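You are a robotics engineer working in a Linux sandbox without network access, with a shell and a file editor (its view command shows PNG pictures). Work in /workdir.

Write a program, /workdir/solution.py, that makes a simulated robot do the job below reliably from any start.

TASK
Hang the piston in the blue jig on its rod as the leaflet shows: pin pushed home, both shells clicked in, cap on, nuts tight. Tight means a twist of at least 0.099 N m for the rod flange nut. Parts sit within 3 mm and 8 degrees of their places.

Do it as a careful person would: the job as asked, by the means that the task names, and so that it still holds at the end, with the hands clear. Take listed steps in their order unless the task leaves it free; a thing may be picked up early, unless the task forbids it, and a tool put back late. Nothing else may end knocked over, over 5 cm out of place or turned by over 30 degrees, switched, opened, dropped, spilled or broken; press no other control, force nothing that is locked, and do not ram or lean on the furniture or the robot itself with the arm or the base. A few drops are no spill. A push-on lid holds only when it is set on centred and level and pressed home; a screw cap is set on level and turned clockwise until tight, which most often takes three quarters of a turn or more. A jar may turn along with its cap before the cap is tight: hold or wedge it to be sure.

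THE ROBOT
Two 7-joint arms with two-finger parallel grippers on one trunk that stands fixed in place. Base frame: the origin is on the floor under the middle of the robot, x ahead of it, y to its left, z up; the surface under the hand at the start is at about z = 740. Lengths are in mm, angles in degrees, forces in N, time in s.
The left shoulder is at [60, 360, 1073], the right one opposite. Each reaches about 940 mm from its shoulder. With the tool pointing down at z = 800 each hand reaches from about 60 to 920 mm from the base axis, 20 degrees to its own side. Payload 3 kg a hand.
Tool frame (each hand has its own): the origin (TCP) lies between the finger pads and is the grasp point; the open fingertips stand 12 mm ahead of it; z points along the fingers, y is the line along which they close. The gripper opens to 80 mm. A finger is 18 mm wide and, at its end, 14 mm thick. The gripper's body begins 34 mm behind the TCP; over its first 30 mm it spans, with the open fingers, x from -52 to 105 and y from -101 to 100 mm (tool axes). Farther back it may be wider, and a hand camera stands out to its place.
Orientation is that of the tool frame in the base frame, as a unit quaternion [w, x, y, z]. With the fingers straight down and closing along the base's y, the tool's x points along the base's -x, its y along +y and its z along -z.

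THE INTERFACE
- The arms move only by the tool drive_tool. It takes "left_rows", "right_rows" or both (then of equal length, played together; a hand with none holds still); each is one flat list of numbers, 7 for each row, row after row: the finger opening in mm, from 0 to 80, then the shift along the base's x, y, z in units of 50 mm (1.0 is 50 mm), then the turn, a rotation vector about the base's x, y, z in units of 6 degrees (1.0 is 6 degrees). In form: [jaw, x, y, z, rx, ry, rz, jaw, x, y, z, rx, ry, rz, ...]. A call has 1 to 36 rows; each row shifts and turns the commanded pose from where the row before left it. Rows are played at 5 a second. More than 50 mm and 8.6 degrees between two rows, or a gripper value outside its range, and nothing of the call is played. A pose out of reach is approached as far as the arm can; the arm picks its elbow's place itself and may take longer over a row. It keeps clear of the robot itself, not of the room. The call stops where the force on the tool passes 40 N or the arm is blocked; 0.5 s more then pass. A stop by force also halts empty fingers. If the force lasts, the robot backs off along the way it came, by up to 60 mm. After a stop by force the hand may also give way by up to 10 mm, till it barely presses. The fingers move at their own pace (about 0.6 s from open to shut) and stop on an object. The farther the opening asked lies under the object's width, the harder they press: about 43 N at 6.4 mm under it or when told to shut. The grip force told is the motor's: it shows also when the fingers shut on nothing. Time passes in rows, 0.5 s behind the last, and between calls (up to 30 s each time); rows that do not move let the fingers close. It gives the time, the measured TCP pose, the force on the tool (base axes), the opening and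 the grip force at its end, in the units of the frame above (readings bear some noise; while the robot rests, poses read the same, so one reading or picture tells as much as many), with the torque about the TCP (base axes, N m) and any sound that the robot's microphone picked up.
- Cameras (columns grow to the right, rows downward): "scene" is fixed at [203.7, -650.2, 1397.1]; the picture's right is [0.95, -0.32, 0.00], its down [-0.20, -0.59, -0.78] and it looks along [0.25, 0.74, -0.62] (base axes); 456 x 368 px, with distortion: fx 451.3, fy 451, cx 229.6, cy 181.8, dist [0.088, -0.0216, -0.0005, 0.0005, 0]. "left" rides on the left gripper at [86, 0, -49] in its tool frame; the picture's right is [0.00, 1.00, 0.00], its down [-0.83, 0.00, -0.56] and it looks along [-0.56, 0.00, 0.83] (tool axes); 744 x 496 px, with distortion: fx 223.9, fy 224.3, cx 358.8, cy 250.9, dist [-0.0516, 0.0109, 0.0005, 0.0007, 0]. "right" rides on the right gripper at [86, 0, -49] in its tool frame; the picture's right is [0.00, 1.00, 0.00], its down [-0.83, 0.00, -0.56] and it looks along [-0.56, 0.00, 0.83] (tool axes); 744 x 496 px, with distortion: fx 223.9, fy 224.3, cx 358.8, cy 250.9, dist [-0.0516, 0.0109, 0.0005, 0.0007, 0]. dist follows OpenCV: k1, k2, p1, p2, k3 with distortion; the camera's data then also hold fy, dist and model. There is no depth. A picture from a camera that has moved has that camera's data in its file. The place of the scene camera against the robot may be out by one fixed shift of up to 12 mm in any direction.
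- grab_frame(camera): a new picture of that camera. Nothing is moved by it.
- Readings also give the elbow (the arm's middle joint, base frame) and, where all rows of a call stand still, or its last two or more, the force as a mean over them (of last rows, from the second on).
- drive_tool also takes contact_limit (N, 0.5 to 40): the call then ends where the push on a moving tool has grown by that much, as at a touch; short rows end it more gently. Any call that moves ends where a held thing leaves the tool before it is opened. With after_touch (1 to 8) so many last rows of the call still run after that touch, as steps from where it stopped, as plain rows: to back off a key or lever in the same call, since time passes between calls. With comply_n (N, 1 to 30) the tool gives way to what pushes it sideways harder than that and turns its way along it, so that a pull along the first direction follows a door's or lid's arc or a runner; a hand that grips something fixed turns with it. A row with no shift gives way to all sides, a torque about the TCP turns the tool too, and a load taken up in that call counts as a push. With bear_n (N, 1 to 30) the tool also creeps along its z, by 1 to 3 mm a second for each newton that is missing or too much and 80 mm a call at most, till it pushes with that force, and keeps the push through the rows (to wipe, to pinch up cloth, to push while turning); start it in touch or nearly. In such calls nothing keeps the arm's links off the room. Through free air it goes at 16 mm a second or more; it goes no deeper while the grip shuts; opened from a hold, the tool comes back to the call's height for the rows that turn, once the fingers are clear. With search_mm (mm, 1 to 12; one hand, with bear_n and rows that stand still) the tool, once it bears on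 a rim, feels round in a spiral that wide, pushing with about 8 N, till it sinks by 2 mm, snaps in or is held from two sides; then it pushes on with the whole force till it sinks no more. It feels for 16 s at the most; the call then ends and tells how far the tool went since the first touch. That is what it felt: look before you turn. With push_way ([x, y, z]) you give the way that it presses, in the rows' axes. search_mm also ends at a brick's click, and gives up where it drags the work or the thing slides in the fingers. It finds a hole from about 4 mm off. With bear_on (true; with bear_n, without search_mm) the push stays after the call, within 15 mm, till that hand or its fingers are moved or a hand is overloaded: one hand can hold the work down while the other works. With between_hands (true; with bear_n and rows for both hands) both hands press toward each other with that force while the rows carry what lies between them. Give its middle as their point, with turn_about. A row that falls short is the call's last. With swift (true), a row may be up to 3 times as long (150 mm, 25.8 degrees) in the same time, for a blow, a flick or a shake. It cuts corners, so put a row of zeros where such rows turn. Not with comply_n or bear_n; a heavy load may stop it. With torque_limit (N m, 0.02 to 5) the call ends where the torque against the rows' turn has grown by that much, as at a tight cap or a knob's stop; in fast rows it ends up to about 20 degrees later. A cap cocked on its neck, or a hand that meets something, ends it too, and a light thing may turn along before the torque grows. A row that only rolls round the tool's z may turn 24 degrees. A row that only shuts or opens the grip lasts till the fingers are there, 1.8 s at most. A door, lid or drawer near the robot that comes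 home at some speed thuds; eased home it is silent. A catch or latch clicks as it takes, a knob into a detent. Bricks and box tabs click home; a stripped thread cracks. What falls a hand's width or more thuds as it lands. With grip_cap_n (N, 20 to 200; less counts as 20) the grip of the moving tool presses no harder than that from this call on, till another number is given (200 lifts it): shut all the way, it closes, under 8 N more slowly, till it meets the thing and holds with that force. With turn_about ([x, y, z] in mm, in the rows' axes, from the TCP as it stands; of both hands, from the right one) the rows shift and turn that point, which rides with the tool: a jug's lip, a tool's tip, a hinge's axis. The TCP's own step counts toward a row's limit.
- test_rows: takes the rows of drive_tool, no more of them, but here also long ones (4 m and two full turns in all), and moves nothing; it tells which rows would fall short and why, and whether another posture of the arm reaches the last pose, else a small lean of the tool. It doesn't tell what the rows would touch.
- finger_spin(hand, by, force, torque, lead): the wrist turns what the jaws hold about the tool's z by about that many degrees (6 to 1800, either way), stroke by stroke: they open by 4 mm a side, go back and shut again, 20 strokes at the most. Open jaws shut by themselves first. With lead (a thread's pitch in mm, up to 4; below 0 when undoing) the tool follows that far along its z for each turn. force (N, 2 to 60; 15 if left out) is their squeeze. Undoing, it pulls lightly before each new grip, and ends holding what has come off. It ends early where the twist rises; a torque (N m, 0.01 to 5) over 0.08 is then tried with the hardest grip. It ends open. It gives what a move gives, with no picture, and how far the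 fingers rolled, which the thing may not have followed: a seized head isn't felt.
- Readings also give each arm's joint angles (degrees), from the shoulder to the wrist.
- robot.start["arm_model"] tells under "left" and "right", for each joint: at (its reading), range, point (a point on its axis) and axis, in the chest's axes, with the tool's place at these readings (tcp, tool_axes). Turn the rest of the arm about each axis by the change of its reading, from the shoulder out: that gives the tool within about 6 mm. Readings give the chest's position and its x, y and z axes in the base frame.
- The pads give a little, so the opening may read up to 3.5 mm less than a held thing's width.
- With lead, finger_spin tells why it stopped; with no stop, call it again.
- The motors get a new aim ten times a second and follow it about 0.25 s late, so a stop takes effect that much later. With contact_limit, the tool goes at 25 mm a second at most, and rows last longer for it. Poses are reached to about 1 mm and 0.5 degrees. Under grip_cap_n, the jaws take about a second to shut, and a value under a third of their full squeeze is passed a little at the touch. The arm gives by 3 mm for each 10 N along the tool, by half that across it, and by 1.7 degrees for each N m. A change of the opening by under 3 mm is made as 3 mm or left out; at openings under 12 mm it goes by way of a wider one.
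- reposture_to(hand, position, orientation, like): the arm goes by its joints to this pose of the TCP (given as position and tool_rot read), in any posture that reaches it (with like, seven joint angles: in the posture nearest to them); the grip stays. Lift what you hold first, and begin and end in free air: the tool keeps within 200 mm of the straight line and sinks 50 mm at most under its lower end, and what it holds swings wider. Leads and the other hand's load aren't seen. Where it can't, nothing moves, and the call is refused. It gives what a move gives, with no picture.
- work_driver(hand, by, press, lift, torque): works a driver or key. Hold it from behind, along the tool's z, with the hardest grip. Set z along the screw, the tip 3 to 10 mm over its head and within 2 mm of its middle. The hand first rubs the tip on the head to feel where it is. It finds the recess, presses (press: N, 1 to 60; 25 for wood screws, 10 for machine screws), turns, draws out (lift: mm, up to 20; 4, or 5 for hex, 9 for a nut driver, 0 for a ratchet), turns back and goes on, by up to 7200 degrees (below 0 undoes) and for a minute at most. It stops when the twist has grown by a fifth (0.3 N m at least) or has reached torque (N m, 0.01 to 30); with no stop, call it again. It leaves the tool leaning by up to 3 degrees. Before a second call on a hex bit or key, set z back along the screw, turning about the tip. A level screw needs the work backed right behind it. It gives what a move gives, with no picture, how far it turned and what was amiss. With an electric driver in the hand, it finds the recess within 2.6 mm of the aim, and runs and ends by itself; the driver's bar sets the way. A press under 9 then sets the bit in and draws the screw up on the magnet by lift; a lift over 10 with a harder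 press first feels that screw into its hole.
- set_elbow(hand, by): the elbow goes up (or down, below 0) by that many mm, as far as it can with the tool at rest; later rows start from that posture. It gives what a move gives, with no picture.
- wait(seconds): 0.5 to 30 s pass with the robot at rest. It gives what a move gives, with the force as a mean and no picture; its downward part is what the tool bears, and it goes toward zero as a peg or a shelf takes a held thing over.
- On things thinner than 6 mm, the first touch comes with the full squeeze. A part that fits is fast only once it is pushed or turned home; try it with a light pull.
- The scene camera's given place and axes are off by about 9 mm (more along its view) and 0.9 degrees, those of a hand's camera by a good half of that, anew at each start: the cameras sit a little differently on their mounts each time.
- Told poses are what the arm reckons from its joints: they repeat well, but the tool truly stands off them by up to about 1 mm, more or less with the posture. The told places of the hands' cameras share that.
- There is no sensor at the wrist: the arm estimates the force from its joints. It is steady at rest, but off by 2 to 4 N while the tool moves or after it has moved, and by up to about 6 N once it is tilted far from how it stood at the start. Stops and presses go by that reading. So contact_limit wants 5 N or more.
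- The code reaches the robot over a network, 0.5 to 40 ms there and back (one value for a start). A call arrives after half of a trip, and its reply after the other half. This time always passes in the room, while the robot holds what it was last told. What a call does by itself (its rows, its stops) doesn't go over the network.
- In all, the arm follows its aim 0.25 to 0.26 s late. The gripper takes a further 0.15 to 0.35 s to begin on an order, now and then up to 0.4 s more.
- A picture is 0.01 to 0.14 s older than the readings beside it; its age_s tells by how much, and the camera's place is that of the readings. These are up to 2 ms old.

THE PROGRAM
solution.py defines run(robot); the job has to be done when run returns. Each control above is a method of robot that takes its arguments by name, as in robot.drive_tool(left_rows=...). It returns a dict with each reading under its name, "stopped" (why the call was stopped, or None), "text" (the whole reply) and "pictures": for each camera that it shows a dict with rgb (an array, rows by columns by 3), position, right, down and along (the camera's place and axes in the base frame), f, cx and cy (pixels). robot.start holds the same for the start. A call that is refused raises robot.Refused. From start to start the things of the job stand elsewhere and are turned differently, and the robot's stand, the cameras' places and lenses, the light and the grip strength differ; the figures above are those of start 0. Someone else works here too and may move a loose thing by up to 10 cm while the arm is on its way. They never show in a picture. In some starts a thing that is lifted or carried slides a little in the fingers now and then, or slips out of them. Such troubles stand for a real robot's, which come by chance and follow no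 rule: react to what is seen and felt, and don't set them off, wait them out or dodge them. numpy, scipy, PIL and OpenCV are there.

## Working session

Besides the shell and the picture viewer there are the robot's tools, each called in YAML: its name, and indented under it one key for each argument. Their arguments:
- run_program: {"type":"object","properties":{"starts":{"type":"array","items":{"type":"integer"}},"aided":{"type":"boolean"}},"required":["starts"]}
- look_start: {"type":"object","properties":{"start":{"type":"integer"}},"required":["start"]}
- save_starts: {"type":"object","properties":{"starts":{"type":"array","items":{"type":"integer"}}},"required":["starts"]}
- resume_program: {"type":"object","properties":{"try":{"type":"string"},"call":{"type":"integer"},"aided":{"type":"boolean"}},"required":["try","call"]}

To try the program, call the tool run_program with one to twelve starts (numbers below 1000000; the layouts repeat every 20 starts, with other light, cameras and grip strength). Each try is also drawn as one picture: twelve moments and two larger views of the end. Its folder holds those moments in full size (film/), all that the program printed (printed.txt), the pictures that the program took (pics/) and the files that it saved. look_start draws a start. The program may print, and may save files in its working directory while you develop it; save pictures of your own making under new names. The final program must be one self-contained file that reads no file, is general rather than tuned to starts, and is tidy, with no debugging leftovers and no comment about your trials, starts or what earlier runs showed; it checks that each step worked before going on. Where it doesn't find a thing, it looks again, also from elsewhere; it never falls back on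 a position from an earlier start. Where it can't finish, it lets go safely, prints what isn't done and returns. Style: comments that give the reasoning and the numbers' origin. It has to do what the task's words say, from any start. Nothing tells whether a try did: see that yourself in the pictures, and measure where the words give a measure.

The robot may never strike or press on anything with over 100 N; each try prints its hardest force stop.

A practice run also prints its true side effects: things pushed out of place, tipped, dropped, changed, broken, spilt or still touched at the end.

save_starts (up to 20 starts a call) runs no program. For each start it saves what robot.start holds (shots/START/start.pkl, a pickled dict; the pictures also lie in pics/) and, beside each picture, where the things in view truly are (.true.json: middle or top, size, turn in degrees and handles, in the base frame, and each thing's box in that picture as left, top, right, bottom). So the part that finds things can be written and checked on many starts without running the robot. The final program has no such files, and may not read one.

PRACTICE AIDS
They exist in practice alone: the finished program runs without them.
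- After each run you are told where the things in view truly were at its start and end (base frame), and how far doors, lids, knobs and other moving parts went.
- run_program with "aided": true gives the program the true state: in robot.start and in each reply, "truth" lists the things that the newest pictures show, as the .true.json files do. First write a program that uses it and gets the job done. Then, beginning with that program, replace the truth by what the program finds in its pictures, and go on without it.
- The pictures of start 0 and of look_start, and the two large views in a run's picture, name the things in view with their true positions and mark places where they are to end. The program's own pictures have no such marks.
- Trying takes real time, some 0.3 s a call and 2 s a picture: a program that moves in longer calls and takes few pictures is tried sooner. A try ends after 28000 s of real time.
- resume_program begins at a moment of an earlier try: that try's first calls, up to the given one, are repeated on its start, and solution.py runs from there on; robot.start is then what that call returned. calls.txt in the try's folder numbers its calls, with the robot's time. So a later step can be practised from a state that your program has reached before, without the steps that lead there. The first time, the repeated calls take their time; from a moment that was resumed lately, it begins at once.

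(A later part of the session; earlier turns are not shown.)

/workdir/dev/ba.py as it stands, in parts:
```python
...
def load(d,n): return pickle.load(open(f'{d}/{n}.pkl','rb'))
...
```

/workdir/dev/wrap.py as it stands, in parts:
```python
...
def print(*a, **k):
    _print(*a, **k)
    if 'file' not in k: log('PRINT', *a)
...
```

run_program:
  starts: [21,22,25,26,27,28]
  aided: true

```text
start 21: the program ran to its end; ended at 461 s after 313 calls; force stops 5, the hardest at 41 N; side effects: none; picture: runs/027_start21/film.png
truly, at the start (base frame, mm): short connecting rod middle [677.0, 221.0, 751.0], turned -164.0 degrees; short wrist pin middle [656.0, -84.0, 757.0], turned -95.0 degrees; rod cap middle [517.0, -42.0, 754.0], turned -2.0 degrees; copper bearing shell middle [526.0, -141.0, 749.0], turned 108.0 degrees; silver bearing shell middle [473.0, -197.0, 749.0], turned 134.0 degrees; rod flange nut middle [453.0, 111.0, 746.0], turned -67.0 degrees; rod flange nut middle [785.0, -118.0, 746.0], turned -13.0 degrees; shell board middle [652.0, -124.0, 751.0], turned 175.0 degrees; new piston middle [650.0, 50.0, 779.0], turned -180.0 degrees; scrap tray middle [680.0, -380.0, 755.0], turned -90.0 degrees; wear plate middle [500.0, -495.0, 743.0], turned -90.0 degrees
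truly, at the end (base frame, mm): short connecting rod middle [651.0, 50.0, 851.0], turned -1.0 degrees; short wrist pin middle [651.0, 50.0, 783.0], turned 90.0 degrees; rod cap middle [472.0, -79.0, 754.0], turned -4.0 degrees; copper bearing shell middle [654.0, 54.0, 884.0], turned -1.0 degrees; silver bearing shell middle [473.0, -197.0, 749.0], turned 134.0 degrees; rod flange nut middle [453.0, 111.0, 746.0], turned -67.0 degrees; rod flange nut middle [785.0, -118.0, 746.0], turned -13.0 degrees; hex key middle [500.0, -785.0, 788.0], turned -90.0 degrees; pump cover middle [500.0, -645.0, 755.0], turned -90.0 degrees; key block middle [500.0, -785.0, 760.0], turned -90.0 degrees; wear plate middle [500.0, -495.0, 743.0], turned -90.0 degrees; cover screw middle [612.0, -710.0, 766.0], turned -90.0 degrees; cover screw middle [612.0, -780.0, 766.0], turned -90.0 degrees; gear block middle [640.0, -745.0, 755.0], turned -90.0 degrees; new gear middle [665.0, -717.0, 783.0], turned -90.0 degrees; new gear middle [665.0, -773.0, 783.0], turned -90.0 degrees
Setback: there is no room to line the copper shell up
Setback: there is no room to line the copper shell up
Setback: there is no room to line the copper shell up
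Setback: there is no room to line the copper shell up
Setback: there is no room to line the copper shell up
Setback: there is no room to line the copper shell up
Not done: click the copper shell into the rod; click the silver shell into the cap; put the cap on; tighten the first nut; turn the piston square again; tighten the second nut; turn the piston square again
calls 313 views 45 time 461 cpu 148

start 22: the program ran to its end; ended at 531 s after 342 calls; force stops 5, the hardest at 44 N; side effects: none; picture: runs/027_start22/film.png
truly, at the start (base frame, mm): short connecting rod middle [380.0, 157.0, 751.0], turned -94.0 degrees; short wrist pin middle [414.0, -87.0, 757.0], turned -83.0 degrees; rod cap middle [523.0, 169.0, 754.0], turned -108.0 degrees; copper bearing shell middle [302.0, 68.0, 749.0], turned -92.0 degrees; silver bearing shell middle [559.0, -94.0, 749.0], turned -49.0 degrees; rod flange nut middle [319.0, -184.0, 746.0], turned 50.0 degrees; rod flange nut middle [336.0, -144.0, 746.0], turned -173.0 degrees; new piston middle [450.0, 50.0, 779.0], turned -180.0 degrees; shell board middle [419.0, -127.0, 751.0], turned -173.0 degrees; leaflet middle [704.0, 46.0, 873.0], turned -89.0 degrees; scrap tray middle [480.0, -380.0, 755.0], turned -90.0 degrees
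truly, at the end (base frame, mm): rod cap middle [523.0, 169.0, 754.0], turned -108.0 degrees; copper bearing shell middle [457.0, 54.0, 884.0], turned -180.0 degrees; silver bearing shell middle [559.0, -94.0, 749.0], turned -49.0 degrees; rod flange nut middle [319.0, -184.0, 746.0], turned 50.0 degrees; rod flange nut middle [336.0, -144.0, 746.0], turned -173.0 degrees; hex key middle [300.0, -785.0, 788.0], turned -90.0 degrees; pump cover middle [300.0, -645.0, 755.0], turned -90.0 degrees; cover screw middle [412.0, -710.0, 766.0], turned -90.0 degrees; key block middle [300.0, -785.0, 760.0], turned -90.0 degrees; new gear middle [465.0, -717.0, 783.0], turned -90.0 degrees; cover screw middle [412.0, -780.0, 766.0], turned -90.0 degrees; gear block middle [440.0, -745.0, 755.0], turned -90.0 degrees; new gear middle [465.0, -773.0, 783.0], turned -90.0 degrees; wear plate middle [300.0, -495.0, 743.0], turned -90.0 degrees; rusty gear middle [551.0, -710.0, 757.0], turned -90.0 degrees; rusty gear middle [551.0, -780.0, 757.0], turned -90.0 degrees
Setback: the copper shell slipped out of the fingers
Setback: there is no room to line the copper shell up
Setback: there is no room to line the copper shell up
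Setback: there is no room to line the copper shell up
Setback: there is no room to line the copper shell up
Setback: there is no room to line the copper shell up
Not done: click the copper shell into the rod; click the silver shell into the cap; put the cap on; tighten the first nut; turn the piston square again; tighten the second nut; turn the piston square again
calls 342 views 52 time 531 cpu 166

start 25: the program ran to its end; ended at 641 s after 434 calls; force stops 2, the hardest at 42 N; side effects: none; picture: runs/027_start25/film.png
truly, at the start (base frame, mm): short connecting rod middle [481.0, 183.0, 751.0], turned -163.0 degrees; short wrist pin middle [513.0, -53.0, 757.0], turned -93.0 degrees; rod cap middle [630.0, 241.0, 754.0], turned -7.0 degrees; copper bearing shell middle [579.0, -267.0, 749.0], turned 9.0 degrees; silver bearing shell middle [355.0, -63.0, 749.0], turned 59.0 degrees; rod flange nut middle [666.0, -12.0, 746.0], turned 4.0 degrees; rod flange nut middle [614.0, 71.0, 746.0], turned 126.0 degrees; shell board middle [510.0, -93.0, 751.0], turned 177.0 degrees; new piston middle [550.0, 50.0, 779.0], turned -180.0 degrees; leaflet middle [847.0, 18.0, 873.0], turned -86.0 degrees; scrap tray middle [580.0, -380.0, 755.0], turned -90.0 degrees
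truly, at the end (base frame, mm): short connecting rod middle [551.0, 50.0, 851.0], turned 180.0 degrees; short wrist pin middle [551.0, 50.0, 783.0], turned 90.0 degrees; silver bearing shell middle [355.0, -63.0, 749.0], turned 59.0 degrees; rod flange nut middle [666.0, -12.0, 746.0], turned 4.0 degrees; rod flange nut middle [614.0, 71.0, 746.0], turned 126.0 degrees; hex key middle [400.0, -785.0, 788.0], turned -90.0 degrees; pump cover middle [400.0, -645.0, 755.0], turned -90.0 degrees; key block middle [400.0, -785.0, 760.0], turned -90.0 degrees; cover screw middle [512.0, -710.0, 766.0], turned -90.0 degrees; wear plate middle [400.0, -495.0, 743.0], turned -90.0 degrees; cover screw middle [512.0, -780.0, 766.0], turned -90.0 degrees; new gear middle [565.0, -717.0, 783.0], turned -90.0 degrees; gear block middle [540.0, -745.0, 755.0], turned -90.0 degrees; new gear middle [565.0, -773.0, 783.0], turned -90.0 degrees; rusty gear middle [651.0, -780.0, 757.0], turned -90.0 degrees
Setback: the rod would not go in
Setback: there is no room to line the copper shell up
Setback: there is no room to line the copper shell up
Setback: there is no room to line the copper shell up
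Setback: there is no room to line the copper shell up
Setback: there is no room to line the copper shell up
Setback: there is no room to line the copper shell up
Not done: click the copper shell into the rod; click the silver shell into the cap; put the cap on; tighten the first nut; turn the piston square again; tighten the second nut; turn the piston square again
calls 434 views 57 time 641 cpu 164

start 26: the program ran to its end; ended at 450 s after 308 calls; force stops 0; side effects: none; picture: runs/027_start26/film.png
truly, at the start (base frame, mm): short connecting rod middle [567.0, 246.0, 751.0], turned -160.0 degrees; short wrist pin middle [618.0, -73.0, 757.0], turned -71.0 degrees; rod cap middle [474.0, 336.0, 754.0], turned 99.0 degrees; copper bearing shell middle [433.0, -2.0, 749.0], turned 155.0 degrees; silver bearing shell middle [597.0, -155.0, 755.0], turned -143.0 degrees; rod flange nut middle [514.0, 70.0, 746.0], turned 9.0 degrees; rod flange nut middle [392.0, -137.0, 746.0], turned 13.0 degrees; shell board middle [631.0, -111.0, 751.0], turned -161.0 degrees; scrap tray middle [630.0, -330.0, 755.0], turned -90.0 degrees; new piston middle [600.0, 100.0, 779.0], turned -180.0 degrees; leaflet middle [848.0, 166.0, 873.0], turned -80.0 degrees
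truly, at the end (base frame, mm): short connecting rod middle [601.0, 101.0, 851.0], turned 0.0 degrees; short wrist pin middle [600.0, 100.0, 783.0], turned 90.0 degrees; silver bearing shell middle [598.0, -156.0, 755.0], turned -143.0 degrees; rod flange nut middle [514.0, 70.0, 746.0], turned 9.0 degrees; rod flange nut middle [392.0, -137.0, 746.0], turned 13.0 degrees; hex key middle [450.0, -735.0, 788.0], turned -90.0 degrees; key block middle [450.0, -735.0, 760.0], turned -90.0 degrees; pump cover middle [450.0, -595.0, 755.0], turned -90.0 degrees; cover screw middle [562.0, -660.0, 766.0], turned -90.0 degrees; cover screw middle [562.0, -730.0, 766.0], turned -90.0 degrees; wear plate middle [450.0, -445.0, 743.0], turned -90.0 degrees; gear block middle [590.0, -695.0, 755.0], turned -90.0 degrees; new gear middle [615.0, -723.0, 783.0], turned -90.0 degrees
Setback: there is no room to line the copper shell up
Setback: there is no room to line the copper shell up
Setback: there is no room to line the copper shell up
Setback: there is no room to line the copper shell up
Setback: there is no room to line the copper shell up
Setback: there is no room to line the copper shell up
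Not done: click the copper shell into the rod; click the silver shell into the cap; put the cap on; tighten the first nut; turn the piston square again; tighten the second nut; turn the piston square again
calls 308 views 43 time 450 cpu 186

start 27: the program ran to its end; ended at 495 s after 320 calls; force stops 7, the hardest at 46 N; side effects: none; picture: runs/027_start27/film.png
truly, at the start (base frame, mm): short connecting rod middle [428.0, 124.0, 751.0], turned -173.0 degrees; short wrist pin middle [581.0, -165.0, 757.0], turned -80.0 degrees; rod cap middle [604.0, 34.0, 754.0], turned -76.0 degrees; copper bearing shell middle [517.0, -89.0, 749.0], turned 87.0 degrees; silver bearing shell middle [431.0, -161.0, 749.0], turned -68.0 degrees; rod flange nut middle [301.0, -154.0, 746.0], turned 7.0 degrees; rod flange nut middle [445.0, -118.0, 746.0], turned 153.0 degrees; shell board middle [588.0, -205.0, 751.0], turned -170.0 degrees; scrap tray middle [530.0, -430.0, 755.0], turned -90.0 degrees; new piston middle [500.0, 0.0, 779.0], turned -180.0 degrees; leaflet middle [784.0, -10.0, 873.0], turned -85.0 degrees
truly, at the end (base frame, mm): short connecting rod middle [501.0, -1.0, 851.0], turned -1.0 degrees; short wrist pin middle [501.0, 0.0, 783.0], turned -91.0 degrees; rod cap middle [604.0, 34.0, 754.0], turned -76.0 degrees; copper bearing shell middle [509.0, -5.0, 884.0], turned 179.0 degrees; silver bearing shell middle [431.0, -161.0, 749.0], turned -68.0 degrees; rod flange nut middle [301.0, -154.0, 746.0], turned 7.0 degrees; rod flange nut middle [445.0, -118.0, 746.0], turned 153.0 degrees; pump cover middle [350.0, -695.0, 755.0], turned -90.0 degrees; hex key middle [350.0, -835.0, 788.0], turned -90.0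 degrees; wear plate middle [350.0, -545.0, 743.0], turned -90.0 degrees; cover screw middle [462.0, -760.0, 766.0], turned -90.0 degrees; key block middle [350.0, -835.0, 760.0], turned -90.0 degrees; new gear middle [515.0, -767.0, 783.0], turned -90.0 degrees; cover screw middle [462.0, -830.0, 766.0], turned -90.0 degrees; gear block middle [490.0, -795.0, 755.0], turned -90.0 degrees; new gear middle [515.0, -823.0, 783.0], turned -90.0 degrees
Setback: the left arm was stopped (stopped in row 2 (left hand): the force on the tool passed its limit at 40 N (th)
Setback: there is no room to line the copper shell up
Setback: there is no room to line the copper shell up
Setback: there is no room to line the copper shell up
Setback: there is no room to line the copper shell up
Setback: there is no room to line the copper shell up
Not done: click the copper shell into the rod; click the silver shell into the cap; put the cap on; tighten the first nut; turn the piston square again; tighten the second nut; turn the piston square again
calls 320 views 47 time 495 cpu 141

start 28: the program ran to its end; ended at 1336 s after 823 calls; force stops 7, the hardest at 45 N; side effects: none; picture: runs/027_start28/film.png
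truly, at the start (base frame, mm): short connecting rod middle [618.0, 209.0, 751.0], turned -164.0 degrees; short wrist pin middle [693.0, -170.0, 757.0], turned -94.0 degrees; rod cap middle [553.0, 25.0, 754.0], turned 88.0 degrees; copper bearing shell middle [542.0, -203.0, 749.0], turned 170.0 degrees; silver bearing shell middle [527.0, -39.0, 749.0], turned 115.0 degrees; rod flange nut middle [739.0, 40.0, 746.0], turned 95.0 degrees; rod flange nut middle [499.0, -189.0, 746.0], turned 178.0 degrees; shell board middle [690.0, -210.0, 751.0], turned 176.0 degrees; scrap tray middle [680.0, -430.0, 755.0], turned -90.0 degrees; new piston middle [650.0, 0.0, 779.0], turned -180.0 degrees
truly, at the end (base frame, mm): short connecting rod middle [672.0, -37.0, 835.0], turned 31.0 degrees; short wrist pin middle [650.0, 1.0, 783.0], turned 121.0 degrees; rod cap middle [470.0, 50.0, 754.0], turned -98.0 degrees; copper bearing shell middle [683.0, -55.0, 860.0], turned 32.0 degrees; silver bearing shell middle [470.0, 50.0, 757.0], turned 82.0 degrees; rod flange nut middle [491.0, -101.0, 746.0], turned -78.0 degrees; rod flange nut middle [499.0, -189.0, 746.0], turned 178.0 degrees; pump cover middle [500.0, -695.0, 755.0], turned -90.0 degrees; hex key middle [500.0, -835.0, 788.0], turned -90.0 degrees; wear plate middle [500.0, -545.0, 743.0], turned -90.0 degrees; key block middle [500.0, -835.0, 760.0], turned -90.0 degrees; cover screw middle [612.0, -760.0, 766.0], turned -90.0 degrees; cover screw middle [612.0, -830.0, 766.0], turned -90.0 degrees; new gear middle [665.0, -767.0, 783.0], turned -90.0 degrees; gear block middle [640.0, -795.0, 755.0], turned -90.0 degrees
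Setback: there is no room to line the copper shell up
Setback: there is no room to line the copper shell up
Setback: there is no room to line the copper shell up
Setback: there is no room to line the copper shell up
Setback: there is no room to line the copper shell up
Setback: the silver shell did not click
Setback: the cap is not where it was left
Setback: the silver shell is no longer where it was seen
Setback: the first nut is not tight (the grip shut on nothing)
Setback: the first nut is no longer where it was seen
Setback: the first nut is no longer where it was seen
Setback: the first nut is no longer where it was seen
Setback: the first nut was not found
Setback: the first nut is no longer where it was seen
Not done: tighten the first nut; turn the piston square again; tighten the second nut; turn the piston square again
calls 823 views 166 time 1336 cpu 385
```

```bash
cd /workdir && python3 dev/l.py 027_start21 fit_copper "no room" | tail -50
```

```text
=== fit_copper
 APPROACH copper shell to_go [22.8 12.3 25.8]
  locate copper shell half (25,25): [528.1,-140.3,749] up [-1,0,0] sc0.77 err [-2.1,-0.7,0] tilt 90 yaw 108.0
 PICK copper shell right grip 17 open 58 cost 22.3 [528.1,-149.8,761] tilt 25 yaw 90
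  #128 r drive<8> [527.7,-149.2,761.1] w 57.8
  #129 r drive [527.8,-149.4,760.7] w 43.5
 PUT DOWN copper shell
  drop cost 13.9 at [539.2,-136.8,764] tool tilt 49 yaw -60 up [0,0.19,0.98]
  slid? 0.79 [-0.7,0,-0.2] 1.0
  refit copper shell held sc0.80 moved [-0.8,0,0] [0,0.1,0] at [541.3,-139.3,797.3] err [-0.3,0.3,1.7] tilt 16 yaw -60.0
  #136 r drive<8> [544.9,-146.3,769.1] w 43.5
  #137 r drive<8> [544.9,-146.2,764.6] w 43.5 T8
 APPROACH copper shell to_go [22.8 12.3 25.8]
  locate copper shell half (25,25): [540.8,-143,751] up [0,0.2,0.98] sc0.76 err [0.2,0,0] tilt 11 yaw -60.0
  locate copper shell half (25,25): [540.5,-143.2,751] up [0,0.19,0.98] sc0.64 err [0.5,0.2,0] tilt 11 yaw -60.0
 PICK copper shell left grip 1 open 31 cost 11.0 [558.6,-132.6,771.9] tilt 17 yaw -150
  #156 l drive<8> [558.1,-133.1,772.3] w 30.7
  #157 l drive [558,-133,771.2] w 17.0
 CHOSE to fit the copper shell: left #0 cost 2.3 [651,70,910.9] tilt 0 yaw -90
 slid? 0.68 [-0.5,0,-0.6] 1.0
 refit copper shell held sc0.70 moved [-0.9,0,-0.1] [0,0.6,0] at [651,55.9,945.5] err [0,1.1,0.5] tilt 29 yaw 0.0
 refit rod sc0.55 moved [-0.5,-0.7,0] [0,0,0.1] at [650.5,50,851.4] err [-0.5,0,-0.4] tilt 0 yaw 0.0
 #169 l drive<8> [650.1,69.9,961] w 17.0
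 #170 l drive<6> [650.4,69.6,953.5] w 17.0
 #171 l drive<8> [650.6,69.4,910] w 17.0
 CHOSE to press the copper shell: left #4 cost 2.4 [644.7,50.1,898.2] tilt 50 yaw 180
 refit rod sc0.54 moved [0.3,0.4,0] [0,-0.1,0.2] at [650.8,50.4,851.4] err [-0.8,-0.4,-0.4] tilt 0 yaw 0.0
 #187 l drive<10> [645.4,50.4,915.6] w 19.1 T14
 #188 l drive<18> [645.4,50.9,913.2] w 19.3
 #191 l drive<12> [644.8,50.1,894] w 0.0 T14
 #192 l drive<22> [644.9,49.7,893.7] w 0.0 T8
 #193 l drive<30> [645.1,48.7,894] w 0.0 T9
 #194 l drive<38> [645.8,48.1,893.8] w 0.0 F [-1.8,0,6.4] stopped in row 9 (left hand): the force on the tool passed its limit at 40 N
 === line_up
PRINT Setback: there is no room to line the copper shell up
```

```bash
cd /workdir && cat dev/t_shell.py; python3 dev/t_shell.py "027*"
```

```text
import pickle,glob,re,sys,numpy as np
for d in sorted(glob.glob('/workdir/runs/'+sys.argv[1])):
    try: L=open(d+'/log.txt').read().splitlines()
    except: continue
    for i,l in enumerate(L):
        m=re.search(r'CHOSE to press the (\w+) shell: (\w+) #(\d+).*(tilt.*)',l)
        if not m: continue
        j=next((k for k in range(i+1,len(L)) if re.search('===|PRINT',L[k])),len(L))
        ns=[int(x.split()[1]) for x in L[i:j] if re.match(r' *view \d+$',x)]
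        if not ns: continue
        tr=pickle.load(open(f'{d}/v{ns[-1]:03d}.pkl','rb'))['truth']
        s=[t for t in tr if m[1] in t['name']]; h=[t for t in tr if t['name'].endswith('connecting rod' if m[1]=='copper' else 'rod cap')]
        if not(s and h): print(d[-11:],m[1],'unseen'); continue
        s,h=s[0],h[0]; a=np.radians(h['yaw']); e=np.array(s['centre'])-h['centre']
        F=[(re.search(r"limit': ([\d.]+)",x)[1],re.search(r', ([\d.]+)\] w',x)[1],'snap' in x) for x in L[i:j] if 'contact_limit' in x]
        print(d[-11:],m[1][:3],m[2][0],m[4],'off %.1f %.1f %.0f'%(e[0]*np.cos(a)+e[1]*np.sin(a),-e[0]*np.sin(a)+e[1]*np.cos(a),e[2]),'tilt',s['tilt'],'dyaw %.0f'%((s['yaw']-h['yaw']+90)%180-90),' '.join(f"{f}:{z}{'*'*c}" for f,z,c in F))
027_start21 cop l tilt 50 yaw 180  off 0.0 4.0 33 tilt 23 dyaw 0 10:915.6 18:913.2 12:894.0 22:893.7 30:894.0 38:893.8
027_start21 cop l tilt 50 yaw -180  off 0.9 5.0 33 tilt 22 dyaw 0 10:915.5 18:913.5 12:894.2 22:893.9 30:893.8 38:891.5
027_start21 cop l tilt 50 yaw 180  off -0.1 4.0 33 tilt 22 dyaw 0 10:915.7 18:913.4 12:894.5 22:894.0 30:893.9 38:893.7
027_start21 cop l tilt 50 yaw 179  off 0.9 4.0 33 tilt 21 dyaw 0 10:915.8 18:913.3 12:894.4 22:893.9 30:893.7 38:893.9
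027_start21 cop l tilt 50 yaw 179  off 2.9 4.1 33 tilt 20 dyaw 0 10:915.4 18:913.3 12:894.3 22:894.0 30:893.9 38:893.6
027_start21 cop l tilt 50 yaw 179  off 2.9 4.1 33 tilt 22 dyaw 0 10:915.6 18:913.4 12:894.3 22:894.1 30:893.9 38:893.9
027_start22 cop r tilt 50 yaw -0  off -1.0 -4.0 33 tilt 22 dyaw 0 10:916.1 18:912.9 12:894.0 22:893.7 30:893.7 38:893.6
027_start22 cop r tilt 50 yaw -0  off -2.0 -4.0 33 tilt 22 dyaw 0 10:915.8 18:913.1 12:893.9 22:893.8 30:893.7 38:893.5
027_start22 cop r tilt 50 yaw -0  off -3.1 -3.9 33 tilt 23 dyaw 0 10:915.1 18:913.1 12:894.2 22:893.9 30:893.8 38:895.2
027_start22 cop r tilt 50 yaw 0  off -3.0 -4.0 33 tilt 22 dyaw 1 10:915.2 18:913.1 12:894.1 22:893.9 30:893.7 38:894.6
027_start22 cop r tilt 50 yaw 0  off -4.0 -4.0 33 tilt 22 dyaw 0 10:915.5 18:913.0 12:894.2 22:893.9 30:893.4 38:895.1
027_start25 cop r tilt 50 yaw 179  off 1.1 -4.0 33 tilt 22 dyaw 0 10:915.4 18:913.4 12:893.8 22:893.5 30:893.4 38:891.2
027_start25 cop r tilt 50 yaw 179  off 1.1 -4.0 33 tilt 23 dyaw 0 10:915.3 18:913.0 12:894.0 22:893.6 30:893.6 38:893.1
027_start25 cop r tilt 50 yaw 180  off 0.0 -4.0 33 tilt 23 dyaw 0 10:915.3 18:913.2 12:894.1 22:893.8 30:893.3 38:891.1
027_start25 cop r tilt 50 yaw 180  off 1.0 -4.0 33 tilt 22 dyaw 0 10:915.4 18:913.0 12:893.9 22:893.7 30:893.4 38:895.7
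027_start25 cop r tilt 50 yaw -180  off 1.0 -4.0 33 tilt 22 dyaw 0 10:915.7 18:913.1 12:894.0 22:893.6 30:893.4 38:891.2
027_start25 cop r tilt 50 yaw -180  off 0.0 -4.0 33 tilt 23 dyaw 0 10:915.3 18:913.0 12:894.0 22:893.3 30:893.5 38:891.6
027_start26 cop r tilt 50 yaw 179  off 1.0 4.0 33 tilt 22 dyaw 0 10:915.7 18:913.6 12:894.9 22:894.3 30:892.0 38:892.0
027_start26 cop r tilt 50 yaw 180  off 1.0 4.0 33 tilt 22 dyaw 0 10:916.2 18:913.3 12:894.6 22:893.9 30:891.9 38:891.9
027_start26 cop r tilt 50 yaw -180  off 1.0 4.0 33 tilt 22 dyaw 0 10:915.8 18:913.4 12:894.7 22:894.4 30:893.9 38:892.2
027_start26 cop r tilt 50 yaw 180  off 2.0 5.0 33 tilt 22 dyaw 0 10:915.9 18:913.8 12:894.5 22:894.1 30:891.8 38:891.8
027_start26 cop r tilt 50 yaw -180  off 3.0 4.0 33 tilt 22 dyaw 0 10:915.4 18:913.5 12:894.7 22:894.0 30:892.1 38:892.1
027_start26 cop r tilt 50 yaw -180  off 2.0 4.0 33 tilt 22 dyaw 0 10:916.0 18:913.7 12:894.3 22:894.4 30:894.2 38:892.1
027_start27 cop l tilt 50 yaw 1  off -0.1 -4.0 33 tilt 22 dyaw 0 10:915.3 18:913.1 12:894.6 22:893.6 30:893.1 38:892.8
027_start27 cop l tilt 50 yaw -179  off 2.0 -5.0 33 tilt 22 dyaw 0 10:915.5 18:913.2 12:894.3 22:893.8 30:893.8 38:893.9
027_start27 cop l tilt 50 yaw -179  off 2.1 -4.0 33 tilt 22 dyaw 0 10:915.4 18:913.3 12:894.2 22:894.0 30:894.0 38:895.3
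027_start27 cop l tilt 50 yaw -180  off 2.0 -4.0 33 tilt 22 dyaw 0 10:915.5 18:913.3 12:894.1 22:893.9 30:894.0 38:894.3
027_start27 cop l tilt 50 yaw -180  off 4.0 -4.0 33 tilt 22 dyaw 0 10:915.7 18:913.1 12:894.1 22:893.8 30:893.7 38:893.6
027_start27 cop l tilt 50 yaw -179  off 7.0 -4.0 33 tilt 22 dyaw 0 10:915.5 18:913.4 12:894.4 22:894.3 30:893.9 38:893.9
027_start28 cop r tilt 50 yaw 180  off -1.0 4.0 33 tilt 23 dyaw 0 10:916.2 18:913.6 12:895.4 22:894.5 30:894.3 38:892.1
027_start28 cop r tilt 50 yaw -180  off -1.0 4.0 33 tilt 22 dyaw 0 10:916.5 18:913.4 12:894.6 22:894.0 30:893.9 38:894.0
027_start28 cop r tilt 50 yaw 180  off 0.0 4.0 33 tilt 22 dyaw 0 10:916.0 18:913.6 12:894.2 22:894.0 30:893.5 38:892.0
027_start28 cop r tilt 50 yaw -180  off -1.0 4.0 33 tilt 22 dyaw 0 10:915.7 18:913.4 12:894.9 22:894.4 30:894.0 38:891.7
027_start28 cop r tilt 50 yaw 180  off -1.0 4.0 33 tilt 22 dyaw 0 10:915.6 18:911.9 12:896.0 22:894.9 30:894.7 38:892.3
027_start28 cop r tilt 50 yaw 180  off -1.0 1.0 85 tilt 11 dyaw 0 10:910.2 18:910.2 12:895.7 22:894.4*
027_start28 sil r tilt 0 yaw 140  off -2.5 4.4 3 tilt 21 dyaw 0 10:787.5 18:787.9 12:768.3 22:766.9 30:766.7 38:766.7
027_start28 sil r tilt 0 yaw 140  off -2.1 0.9 4 tilt 7 dyaw 0 10:783.7 18:782.7 12:783.7 22:783.4 30:783.0 38:782.7
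027_start28 sil r tilt 0 yaw -40  off -1.3 1.5 4 tilt 7 dyaw 0 
027_start28 sil r tilt 0 yaw 140  off -1.3 1.5 4 tilt 7 dyaw 0 10:782.9 18:782.8 12:766.8 22:766.7 30:766.3 38:766.1
027_start28 sil r tilt 0 yaw 140  off 0.0 -0.0 4 tilt 0 dyaw 0 10:781.3 18:781.3 12:766.7 22:765.4*
```

```bash
cd /workdir && python3 dev/t_shell.py "02[0-6]*" | cut -c1-150; python3 dev/t_shell.py "01*" | cut -c1-150; grep -n "SHELL_KIND = " -A 14 dev/src_bak2/e_kinds.py | head -20; grep -n "def shell_seat" -A6 dev/src_bak2/i_job.py
```

```text
025_start14 cop l tilt 45 yaw -1  off 0.0 0.0 34 tilt 0 dyaw 1 12:895.3 22:894.1*
025_start14 sil l tilt 0 yaw -171  off -1.6 -2.8 4 tilt 17 dyaw 0 
025_start14 sil l tilt 45 yaw 101  off -1.6 -2.8 4 tilt 17 dyaw 0 12:768.1 22:766.7 30:766.3 38:765.7
025_start14 sil l tilt 0 yaw -168  off -1.7 -3.7 3 tilt 21 dyaw 0 12:762.2 22:762.1 30:762.1 38:762.4
026_start20 cop r tilt 50 yaw -0  off 0.0 1.0 34 tilt 0 dyaw 2 10:910.8 18:910.8 12:896.1 22:895.0*
026_start20 sil l tilt 0 yaw -120  off 0.0 0.0 4 tilt 0 dyaw 0 10:781.3 18:781.3 12:766.4 22:766.3 30:765.3*
026_start21 cop r tilt 50 yaw 180  off -1.0 0.0 34 tilt 0 dyaw -1 10:910.2 18:910.2 12:895.1 22:893.5*
026_start21 sil r tilt 0 yaw 60  off -2.2 -0.1 4 tilt 0 dyaw 0 10:780.8 18:780.8 12:765.4 22:764.9 30:765.3 38:766.0
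026_start21 sil r tilt 0 yaw -120  off -2.2 -0.1 3 tilt 0 dyaw 0 10:779.9 18:779.9 12:765.0 22:764.9 30:764.6 38:766.0
026_start21 sil l tilt 0 yaw -120  off -2.7 0.7 3 tilt 0 dyaw 0 10:780.3 18:780.3 12:765.4 22:765.2 30:765.3*
026_start22 cop r tilt 50 yaw -0  off 1.0 -1.0 34 tilt 0 dyaw -1 10:910.1 18:910.0 12:895.3 22:893.5*
026_start22 sil l tilt 0 yaw -108  off 1.0 0.3 4 tilt 0 dyaw 0 10:782.1 18:781.8 12:767.2 22:766.8 30:765.7*
026_start23 cop l tilt 50 yaw 178  off 0.0 0.0 34 tilt 0 dyaw -1 10:909.9 18:909.9 12:895.1 22:893.8*
026_start23 sil l tilt 0 yaw -39  off 0.0 -0.0 4 tilt 0 dyaw -1 10:780.9 18:780.9 12:766.2 22:765.1*
026_start24 cop r tilt 50 yaw 178  off 0.0 0.0 34 tilt 0 dyaw 3 10:910.5 18:910.5 12:895.5 22:895.2 30:892.2*
026_start24 sil r tilt 0 yaw 35  off 2.8 0.5 4 tilt 0 dyaw 0 10:781.2 18:781.2 12:766.6 22:765.3*
026_start25 cop r tilt 50 yaw 179  off 7.0 0.2 37 tilt 26 dyaw 0 
026_start25 cop l tilt 50 yaw -1  off 7.0 0.2 37 tilt 26 dyaw 0 10:908.9 18:908.9 12:893.7 22:893.5 30:893.5 38:894.1
116:SHELL_KIND = Kind(SHELL, HALF_TURN, [
117-    *grips((0, 21.4, -0.8), "x", [180], 12.2 - SHELL_OVERLAP, 18, final=True),
118-    *grips((0, 21.4, -0.8), "x", [169, 191], 12.2 - SHELL_OVERLAP, 18, 0.5, final=True),
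119-    *grips((-13, 0, -1), "y", [138], 0, 45),
120-    *grips((-10, 0, -3), "y", [90], 0, 45),
121-    *grips((-12, 0, -2), "y", [55, 70, 115], 0, 45, 0.5),
122-    *grips((0, 0, -3), "y", [180], 7, 45),
123-    *grips((0, 0, -21.4), "x", [0, 45], 6, 18, 0.5),
124-    *[g._replace(T=rx(a) @ g.T) for a in range(-60, 61, 30)
125-      for g in grips((-3, 0, -21.4), "z", [60, 90, 120], 7, 2, 1.0)],
126-], [Rest(ry(90)),
127-    Rest(rx(11), ROLLING, [(ry(16) @ rx(-11), 0, 0.5), (rx(94), 0, 3)]),
128-    Rest(rx(180))], slack=13)
129-
130-# The cap is held at one lug, the pads a little toward the side they come from. It is turned over
238:    def shell_seat(self, host, T, rim):
239-        # The shell is let go 7.5 mm high, with the fingertips just over the joint face.
240-        return Seat(host, T, rim, stop=7.5, enough=11.5, tries=circle(1.5, n=4),
241-                    lies=[shift(0, 0, 1) @ rx(roll) for roll in (0, 20, -20, 40, -40)])
242-
243-    def click_in(self, shell, seat):
244-        def clicked():
```

```bash
cd /workdir && python3 dev/l.py 027_start28 "no room" "fit_nut" 4 | cut -c1-190 | head -150
```

```text
PRINT Setback: there is no room to line the copper shell up
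RECOVER
=== fit_copper
 CHOSE to press the copper shell: right #4 cost 2.4 [645.2,-1.6,898] tilt 50 yaw 180
 refit rod sc0.42 moved [-0.3,0.3,0] [0,0,0.1] at [651,-1.3,851.2] err [0,1.3,-0.2] tilt 0 yaw 0.0
 #289 r drive<10> [645.2,-1.6,910.2] w 18.9
 #290 r drive<18> [645.3,-1.5,910.2] w 18.9
 #293 r drive<12> [644.7,-0.7,895.7] w 0.0 T14
 #294 r drive<22> [644.9,0.3,894.4] w 0.0 F [-0.7,1.4,5.5] T8 {'heard': 'snap'}
=== fit_silver
 APPROACH cap to_go [ 0. 10. 20. 20.5]
  locate cap half (25,25): [554.1,24.8,754] up [0,0,-1] sc0.55 err [-1.1,0.2,0] tilt 0 yaw 88.0
 PICK cap right grip 2 open 36 cost 8.7 [524.9,25.5,760.9] tilt 12 yaw -1
  #306 r drive<8> [524.3,25.6,760.6] w 35.9
  #307 r drive [524.6,25.3,761.2] w 21.9
 PUT DOWN cap
  drop cost 0.0 at [479.7,90.1,768] tool tilt 12 yaw 50 up [0,0,-1]
  slid? 0.68 [-2.6,0,1.1] -1.0
  refit cap held sc0.64 moved [-0.4,0,-0.1] [0,-0.2,0] at [478.8,90.2,798.1] err [0.2,-0.2,-0.1] tilt 0 yaw 140.0
  #312 r drive<8> [460.1,66.8,764.4] w 21.9
  #313 r drive<8> [460.3,67.2,761.2] w 21.9 T8
 APPROACH silver shell to_go [22.9 12.4 25.9]
  locate silver shell half (25,25): [528.1,-40,749] up [-1,0,0] sc0.73 err [-1.1,1,0] tilt 90 yaw 115.0
 PICK silver shell right grip 8 open 58 cost 24.1 [529.4,-50.5,762] tilt 48 yaw -83
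  #325 r drive<8> [529.8,-49.8,762.5] w 58.1
  #326 r drive [529.8,-49.9,762.4] w 43.2
 PUT DOWN silver shell
  drop cost 13.1 at [482.2,-71.9,764] tool tilt 26 yaw -40 up [0,0.19,0.98]
  slid? 0.71 [0.5,0,0.9] -2.0
  refit silver shell held sc0.72 moved [0.5,0,0.7] [0,-0.8,0] at [480,-70,796.4] err [-1,0,-0.4] tilt 16 yaw 140.0
  #336 r drive<8> [472.2,-63.8,770.7] w 43.2
  #337 r drive<8> [472.1,-64.2,768.1] w 43.2 T6
 APPROACH silver shell to_go [22.9 12.4 25.9]
  locate silver shell half (25,25): [477.2,-65.3,751] up [0,0.19,0.98] sc0.49 err [-0.2,-0.7,0] tilt 11 yaw 140.0
 PICK silver shell right grip 6 open 31 cost 11.9 [492.8,-46.6,764] tilt 11 yaw 50
  #350 r drive<8> [492.9,-47.7,763.8] w 31.3
  #351 r drive [492.9,-47.7,763.8] w 16.7
 CHOSE to fit the silver shell: right #1 cost 2.4 [469.4,77.7,783.3] tilt 28 yaw -130
 slid? 0.58 [0.2,0,-0.3] 1.0
 refit silver shell held sc0.59 moved [-0.1,0,-0.1] [0,1.2,0.2] at [477.6,85.2,792.4] err [-1.6,0.8,-1.4] tilt 28 yaw -41.0
 refit cap sc0.59 moved [-0.2,-2.3,0.1] [0,0,-0.1] at [479.5,87.8,754.1] err [-0.5,1.2,-0.1] tilt 0 yaw 140.0
 #360 r drive<8> [469.4,75.7,808.2] w 16.7
 #361 r drive<6> [469.7,75.8,799.9] w 16.7
 #362 r drive<8> [469.7,75.3,782.1] w 16.7
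 CHOSE to press the silver shell: right #0 cost 1.9 [479.5,87.8,769.1] tilt 0 yaw 140
 refit cap sc0.63 moved [-1.6,0.1,0] [0,0,-0.4] at [477.9,88,754.1] err [0.1,1,-0.1] tilt 0 yaw 139.0
 #374 r drive<10> [478.2,88.6,787.5] w 18.9 T14
 #375 r drive<18> [478.4,88.5,787.9] w 18.9 F [-2,1.9,0.7] stopped in row 3 (right hand): the force on the tool passed its limit at 40 N
 #378 r drive [478.6,88.3,786.5] w 14.3 F [1.4,0.8,-0.2] stopped in row 1 (right hand): the force on the tool passed its limit at 40 N
 #379 r drive<12> [478.7,89.3,768.3] w 0.0 T13
 #380 r drive<22> [479.9,89.6,766.9] w 0.0 T8
 #381 r drive<30> [479.7,89.3,766.7] w 0.0 T9
 #382 r drive<38> [481.9,90.3,766.7] w 0.0 F [-1.1,0.1,6.1] stopped in row 10 (right hand): the force on the tool passed its limit at 43 N
 === line_up
  CHOSE to line the silver shell up: right #10 cost 0.5 [489.9,102,770.7] tilt 30 yaw 49
  refit cap sc0.57 moved [2.8,2.3,0] [0,0,0.2] at [480.7,90.2,754.1] err [-0.7,-0.2,-0.1] tilt 0 yaw 139.0
  #392 r drive<8> [492.6,104.1,770.5] w 45.6
 CHOSE to press the silver shell: right #0 cost 1.9 [480.7,90.2,769.1] tilt 0 yaw 140
 refit cap sc0.59 moved [-0.5,-1.1,0] [0,0,0.4] at [480.2,89.1,754.1] err [-0.2,0.9,-0.1] tilt 0 yaw 140.0
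 #406 r drive<10> [480.2,88.9,783.7] w 19.2 T14
 #407 r drive<18> [480.5,89.1,782.7] w 19.4
 #410 r drive<12> [480.6,89.4,783.7] w 0.0 T5
 #411 r drive<22> [481.2,89.8,783.4] w 0.0 T8
 #412 r drive<30> [481.9,90.2,783] w 0.0 T10
 #413 r drive<38> [483.5,91.9,782.7] w 9.7 F [1.4,3.4,4.8] stopped in row 9 (right hand): the force on the tool passed its limit at 40 N
PRINT Setback: the silver shell did not click
RECOVER
=== fit_silver
 LOOK_AROUND
 locate silver shell half (150,150): [477.5,85.6,756.3] up [0,0.35,0.94] sc0.35 err [12.5,13.4,1.7] tilt 7 yaw -40.0
 CHOSE to press the silver shell: right #3 cost 2.1 [480.2,89.1,769.1] tilt 0 yaw -40
 refit cap sc0.17 moved [0.4,-0.1,0] [0,0,0.5] at [480.6,89.1,754.1] err [9.4,11.9,-0.1] tilt 0 yaw 140.0
PRINT Setback: the cap is not where it was left
RECOVER
=== fit_silver
 LOOK_AROUND
 locate cap half (150,150): [490.3,101.4,754] up [0,0,-1] sc0.40 err [-0.3,-0.4,0] tilt 0 yaw 140.0
 APPROACH silver shell to_go [22.9 12.4 25.9]
  locate silver shell half (25,25): NONE err [12.5,13.4,1.7] tilt 7 yaw -40.0
  locate silver shell half (130,130): NONE err [12.5,13.4,1.7] tilt 7 yaw -40.0
PRINT Setback: the silver shell is no longer where it was seen
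RECOVER
=== fit_silver
 LOOK_AROUND
 locate silver shell half (150,150): [492,100.2,757.4] up [-0.02,0.01,1] sc0.44 err [-2,-1.2,0.6] tilt 7 yaw -40.0
 CHOSE to press the silver shell: right #3 cost 1.9 [490.3,101.4,769] tilt 0 yaw 140
 refit cap sc0.61 moved [-0.9,-0.7,0] [0,0,0.3] at [489.4,100.7,754] err [0.6,0.3,0] tilt 0 yaw 140.0
 #472 r drive<10> [489.1,100.5,782.9] w 19.2
 #473 r drive<18> [489.1,100.5,782.8] w 19.2
 #476 r drive<12> [490.2,101,766.8] w 0.0 T14
 #477 r drive<22> [490.2,101.3,766.7] w 0.0 T7
 #478 r drive<30> [490.1,101.1,766.3] w 0.0 T9
 #479 r drive<38> [491.7,102.5,766.1] w 0.0 F [-3.5,-1.1,8.2] stopped in row 10 (right hand): the force on the tool passed its limit at 45 N
 === line_up
  CHOSE to line the silver shell up: right #0 cost 0.5 [500.3,113.8,771] tilt 0 yaw 50
  refit cap sc0.65 moved [1.6,-0.7,0] [0,0,0.2] at [491,100,754] err [0,0,0] tilt 0 yaw 141.0
  #490 r drive<8> [501.7,113.7,770.4] w 46.2
 CHOSE to press the silver shell: right #3 cost 1.9 [491,100,769] tilt 0 yaw 140
 refit cap sc0.62 moved [-1.1,-0.5,0] [0,0,1.1] at [489.9,99.5,754] err [1.1,0.5,0] tilt 0 yaw 141.0
 #504 r drive<10> [489.8,99.8,781.3] w 18.9
 #505 r drive<18> [489.8,99.8,781.3] w 18.9
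 #508 r drive<12> [490.7,100.3,766.7] w 0.0 T14
 #509 r drive<22> [490.2,100.5,765.4] w 0.0 F [-1,1.2,4.9] T8 {'heard': 'snap'}
=== fit_cap
 APPROACH cap to_go [21.2 11.2 11.2 21.7]
  locate cap half (25,25): [490.4,100.1,754] up [0,0,-1] sc0.55 err [-0.4,-0.1,0] tilt 0 yaw 141.0
 PICK cap right grip 0 open 36 cost 19.8 [471.6,76.7,761] tilt 0 yaw 51
  #520 r drive<8> [471.6,76.1,761.8] w 35.9
  #521 r drive [471.7,75.9,762.3] w 21.9
 PUT DOWN cap
  drop cost 12.3 at [474.9,56.9,778.5] tool tilt 90 yaw 70 up [0,1,0]
  slid? 0.57 [-0.3,0,0] 0.0
  refit cap held sc0.57 moved [-0.3,0,0] [0,0.1,0] at [481.1,69.1,823.5] err [-1.1,0.9,0.5] tilt 90 yaw -20.0
  #530 r drive<8> [477,62.4,814.1] w 21.9
  #531 r drive<8> [477,62.8,809.2] w 21.9 T8
 APPROACH cap to_go [21.2 11.2 11.2 21.7]
  locate cap half (25,25): [479.2,70,778.5] up [0,1,0] sc0.52 err [0.8,0,0.5] tilt 90 yaw -20.0
 PICK cap left grip 11 open 36 cost 9.8 [481.5,76.4,809.3] tilt 78 yaw 70
  #546 l drive<8> [481.9,75.6,808.8] w 35.6
  #547 l drive [482.2,75.8,808.8] w 21.9
 CHOSE to fit the cap: left #0 cost 1.2 [650.6,29.5,915.6] tilt 12 yaw -90
 slid? 0.71 [0.8,0,-1.7] 0.0
 refit cap held sc0.66 moved [-0.3,0,-0.7] [0,0.2,0] at [650.3,-2,960.6] err [0.7,1,0.4] tilt 180 yaw 180.0
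 refit rod sc0.08 moved [0.7,0.4,0] [0,0,1.7] at [651.7,-1,851.2] err [20.3,-36,-16.2] tilt 40 yaw 31.0
 #560 l drive<8> [650.5,29,956.1] w 21.9
 #561 l drive<6> [650.7,29,948.1] w 21.9
 #562 l drive<8> [650.7,29.1,910.7] w 21.9
=== fit_nut
```

```bash
cd /workdir && cat > dev/tr.py <<'E'
# tr.py RUN name : truth of a thing along the views, changes only
import pickle,glob,sys,re,numpy as np
d=sorted(glob.glob(f'/workdir/runs/{sys.argv[1]}*'))[0]
for name in sys.argv[2:]:
    last=None
    for f in sorted(glob.glob(d+'/v*.pkl')):
        t=[t for t in pickle.load(open(f,'rb'))['truth'] if name in t['name']]
        if not t: continue
        s=[(x['centre'],x['tilt'],x['yaw']) for x in t]
        k=np.array([[*c,ti,y] for c,ti,y in s])
        if last is None or k.shape!=last.shape or np.abs(k-last).max()>1.5: print(name,f[-7:-4],*['%s t%d y%d'%([int(v) for v in c],ti,y) for c,ti,y in s]); last=k
E
python3 dev/tr.py 027_start28 "connecting rod" "copper"
```

```text
connecting rod 001 [618, 209, 751] t90 y-164
connecting rod 016 [650, 0, 929] t0 y40
connecting rod 017 [650, 0, 895] t0 y0
connecting rod 018 [650, 0, 851] t0 y0
connecting rod 044 [672, -37, 835] t40 y31
copper 001 [542, -203, 749] t90 y170
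copper 027 [539, -290, 797] t16 y-100
copper 028 [541, -296, 751] t11 y-100
copper 030 [647, 3, 955] t28 y41
copper 031 [650, 5, 945] t28 y1
copper 032 [650, 4, 884] t23 y0
copper 042 [647, 4, 946] t11 y40
copper 043 [650, 1, 936] t11 y0
copper 044 [683, -55, 860] t40 y32
```

```bash
cd /workdir && grep -n "view 4[0-5]" runs/027_start28/log.txt; A=1 J=1 W=260 python3 dev/l.py 027_start28 "#26[6-9] " "#303 "
```

```text
327: view 40
333: view 41
357: view 42
362: view 43
381:  view 44
383:  view 45
 #266 r drive<10> [645.7,-0.8,915.6] w 18.9 J [4,31,31,112,-107,36,-62] T14
 #267 r drive<18> [645.7,-1.9,911.9] w 17.6 J [5,32,31,112,-108,36,-61]
 #268 r drive [645.3,-1.9,910.1] w 18.1 J [5,32,31,112,-107,36,-61]
 #269 r drive [645.4,-1.2,913.5] w 18.4 J [5,31,31,112,-106,36,-62]
 #270 r drive [645.3,-1,914.7] w 0.0 J [5,31,31,112,-106,36,-62]
 #271 r drive<12> [645.3,-0.2,896] w 0.0 J [6,34,30,111,-109,36,-60] T14
 #272 r drive<22> [645.4,-0.7,894.9] w 0.0 J [6,34,30,111,-109,37,-59] T8
 #273 r drive<30> [645.8,-0.9,894.7] w 0.0 J [6,34,30,111,-110,36,-59] T9
 #274 r drive<38> [646.5,0.7,892.3] w 0.0 J [7,34,29,111,-111,37,-57] stopped in row 10 (right hand): the force on the tool passed its limit at 40 N
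 #275 r drive [644.8,-1.7,941.1] w 0.0 J [5,28,30,112,-102,34,-65]
 #276 r drive [645.9,-1.4,944] w 0.0 J [5,28,30,112,-101,35,-66]
 === line_up
PRINT Setback: there is no room to line the copper shell up
RECOVER
=== fit_copper
 CHOSE to press the copper shell: right #4 cost 2.4 [645.2,-1.6,898] tilt 50 yaw 180
 #277 r drive [645.8,-1.6,968.7] w 0.0 J [5,25,31,113,-97,34,-69]
 #278 r repos [645.3,-2.1,967.7] w 0.0 J [0,27,30,110,-121,14,-64]
 #279 r repos [644.9,-1.1,967.7] w 0.0 J [-5,32,32,102,-133,-3,-70]
 #280 r drive [645.1,-1,953.8] w 0.0 J [-7,35,34,102,-136,-1,-69]
 #282 r drive [645.1,-1.9,967.9] w 0.0 J [-5,32,31,102,-133,-3,-70]
 #283 r repos [644.9,-1.9,968.2] w 0.0 J [-3,27,33,111,-121,15,-64]
 #284 r repos [645,-1.3,968] w 0.0 J [4,25,32,113,-98,34,-69]
 #285 r drive [645.3,-1.7,943.6] w 0.0 J [5,28,31,112,-102,35,-65]
 refit rod sc0.42 moved [-0.3,0.3,0] [0,0,0.1] at [651,-1.3,851.2] err [0,1.3,-0.2] tilt 0 yaw 0.0
 #287 r drive [645.2,-1.2,943.1] w 0.0 J [5,28,31,112,-102,35,-65]
 #288 r drive [645.3,-1.3,943.1] w 18.9 J [5,28,31,112,-102,35,-65]
 #289 r drive<10> [645.2,-1.6,910.2] w 18.9 J [6,31,30,112,-107,36,-61]
 #290 r drive<18> [645.3,-1.5,910.2] w 18.9 J [6,31,30,112,-107,36,-61]
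 #291 r drive [645.3,-1.5,912.7] w 18.9 J [6,31,30,112,-106,36,-61]
 #292 r drive [645.3,-1.5,912.7] w 0.0 J [6,31,30,112,-106,36,-61]
 #293 r drive<12> [644.7,-0.7,895.7] w 0.0 J [6,34,31,111,-110,37,-59] T14
 #294 r drive<22> [644.9,0.3,894.4] w 0.0 J [6,34,30,111,-110,37,-59] T8 {'heard': 'snap'}
 #295 r drive [644.9,-1.5,941.9] w 0.0 J [4,28,32,112,-102,35,-65]
=== fit_silver
 APPROACH cap to_go [ 0. 10. 20. 20.5]
  #296 r drive [645,-1.7,941.7] w 30.5 J [4,28,32,112,-102,35,-66]
  #297 r drive [645.8,-2.1,988.4] w 35.9 J [3,23,33,113,-94,33,-72]
  #298 r drive [644.7,-1.1,990] w 35.9 J [3,23,33,113,-94,33,-72]
  #299 r repos [591.5,18.2,990] w 35.9 J [20,20,21,108,-41,50,3]
  #300 r repos [537.7,37.6,989.9] w 35.9 J [31,18,7,106,11,58,72]
  #301 r drive [538.4,37.5,815] w 35.9 J [31,35,7,109,12,39,68]
  #303 r drive [533.5,25.6,805] w 35.9 J [27,38,11,105,1,47,37]
```

```bash
cd /workdir && cat dev/common.py dev/snap.py; ls runs/027_start21/ | grep -E "^s0(3|4)" | head -30
```

```text
import sys,pickle,glob,json,time,os
G={}
def build(*extra):
    fs=sorted(glob.glob('/workdir/src/*.py'))
    return ''.join(open(f).read() for f in fs)
for f in sorted(glob.glob('/workdir/src/*.py')): exec(compile(open(f).read(),f,'exec'),globals())
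np.set_printoptions(suppress=True,precision=2,linewidth=170)
def newmount(): return Body(None,np.eye(4),[6,6,6,.7,.7,.7])
def loadview(d,n,mounts):
    p=pickle.load(open(f'{d}/{n}.pkl','rb')); h=p['hand']; q=p['poses'][h+'_tool_rot']
    v=View(p,pose(p['poses'][h+'_position'],Rotation.from_quat([*q[1:],q[0]]).as_matrix()),p['poses'][h+'_width'],mounts[h]); v.n=n; v.raw=p['rgb']; return v
def truth(s):
    T={}
    for c in ['scene','right','left']:
        for t in json.load(open(f'/workdir/shots/{s%20}/pics/000_{c}.true.json'))['things']: T.setdefault((t['name'],tuple(t['centre'])),t)
    return list(T.values())
def draw(items,cols=3,size=(500,400),out='/workdir/dev/v.png',gain=1.3,maxs=7):
    # items: (view, bodies[, title])
    ims=[]
    for it in items:
        v,bs=it[:2]
        uvs=[edge_points(b,v,list(bs)+list(it[3] if len(it)>3 else []),2.0)[1] for b in bs]
        uv=np.vstack([u for u in uvs]+[np.zeros((0,2))])
        if len(uv)==0: uv=np.array([[0,0],v.size])
        c=(uv.max(0)+uv.min(0))/2; s=min(maxs,(np.array(size)/((uv.max(0)-uv.min(0))*1.15+10)).min())
        M=np.array([[-s,0,size[0]/2+s*c[0]],[0,-s,size[1]/2+s*c[1]]])
        im=cv2.warpAffine(np.clip(v.rgb[:,:,::-1]*gain,0,255).astype(np.uint8),M,size,flags=cv2.INTER_CUBIC)
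        for u,col in zip(uvs,[(0,255,0),(0,0,255),(255,255,0),(255,0,255),(0,255,255)]*5):
            for q in u@M[:,:2].T+M[:,2]: cv2.rectangle(im,(int(round(q[0])),int(round(q[1]))),(int(round(q[0]))+(s>3),int(round(q[1]))+(s>3)),col,-1)
        cv2.putText(im,str(it[2]) if len(it)>2 else str(getattr(v,'n','')),(4,14),0,0.5,(0,255,255)); ims.append(im)
    while len(ims)%cols: ims.append(ims[0]*0)
    cv2.imwrite(out,np.vstack([np.hstack(ims[i:i+cols]) for i in range(0,len(ims),cols)]))
def rundir(r): return sorted(glob.glob(f'/workdir/runs/{r}*'))[0]
_M={}
def rview(r,n,mounts=None):
    d=rundir(r); p=pickle.load(open(f'{d}/v{n:03d}.pkl','rb'))
    pic=dict(p['pic']); pic['rgb']=cv2.imread(f'{d}/v{n:03d}.jpg')[:,:,::-1]
    if mounts is None: m=newmount(); m.T=p['mount'].copy()
    else: m=mounts[p['side']]
    v=View(pic,p['tool'],p['opening'],m); v.n=n; v.side=p['side']; v.truth=p['truth']; v.logged=p['mount']; return v
def unpack(t):
    name,T,held,prisms,lines,prior,frame,pivot=t
    b=Body(Solid(*[Prism(a,lo,hi,*loops,drawn=dr,floor=fl) for a,lo,hi,loops,dr,fl in prisms],lines=lines),T,prior,frame,pivot,held); b.name=name; return b
def rsnap(r,pat):
    f=sorted(glob.glob(f'{rundir(r)}/s{pat}*.pkl'))[0]; d=pickle.load(open(f,'rb'))
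    return [rview(r,n) for n in d['views']],[unpack(t) for t in d['bodies']],[unpack(t) for t in d['others']]
# snap.py RUN pat [pat..]: overlay of the fitted bodies on the snapshot's views
exec(open('/workdir/dev/common.py').read())
items=[]
for pat in sys.argv[2:]:
    vs,bs,os_=rsnap(sys.argv[1],pat)
    items+=[(v,bs[:1],f'{pat} v{v.n}',os_) for v in vs[-3:]]
draw(items,cols=min(3,len(items)),size=(520,440))
s031_loc_copper_shell.pkl
s033_refit_copper_shell_held.pkl
s033_refit_rod.pkl
s035_refit_rod.pkl
s037_refit_rod.pkl
s039_refit_rod.pkl
s041_refit_rod.pkl
s043_refit_rod.pkl
s045_refit_rod.pkl
```

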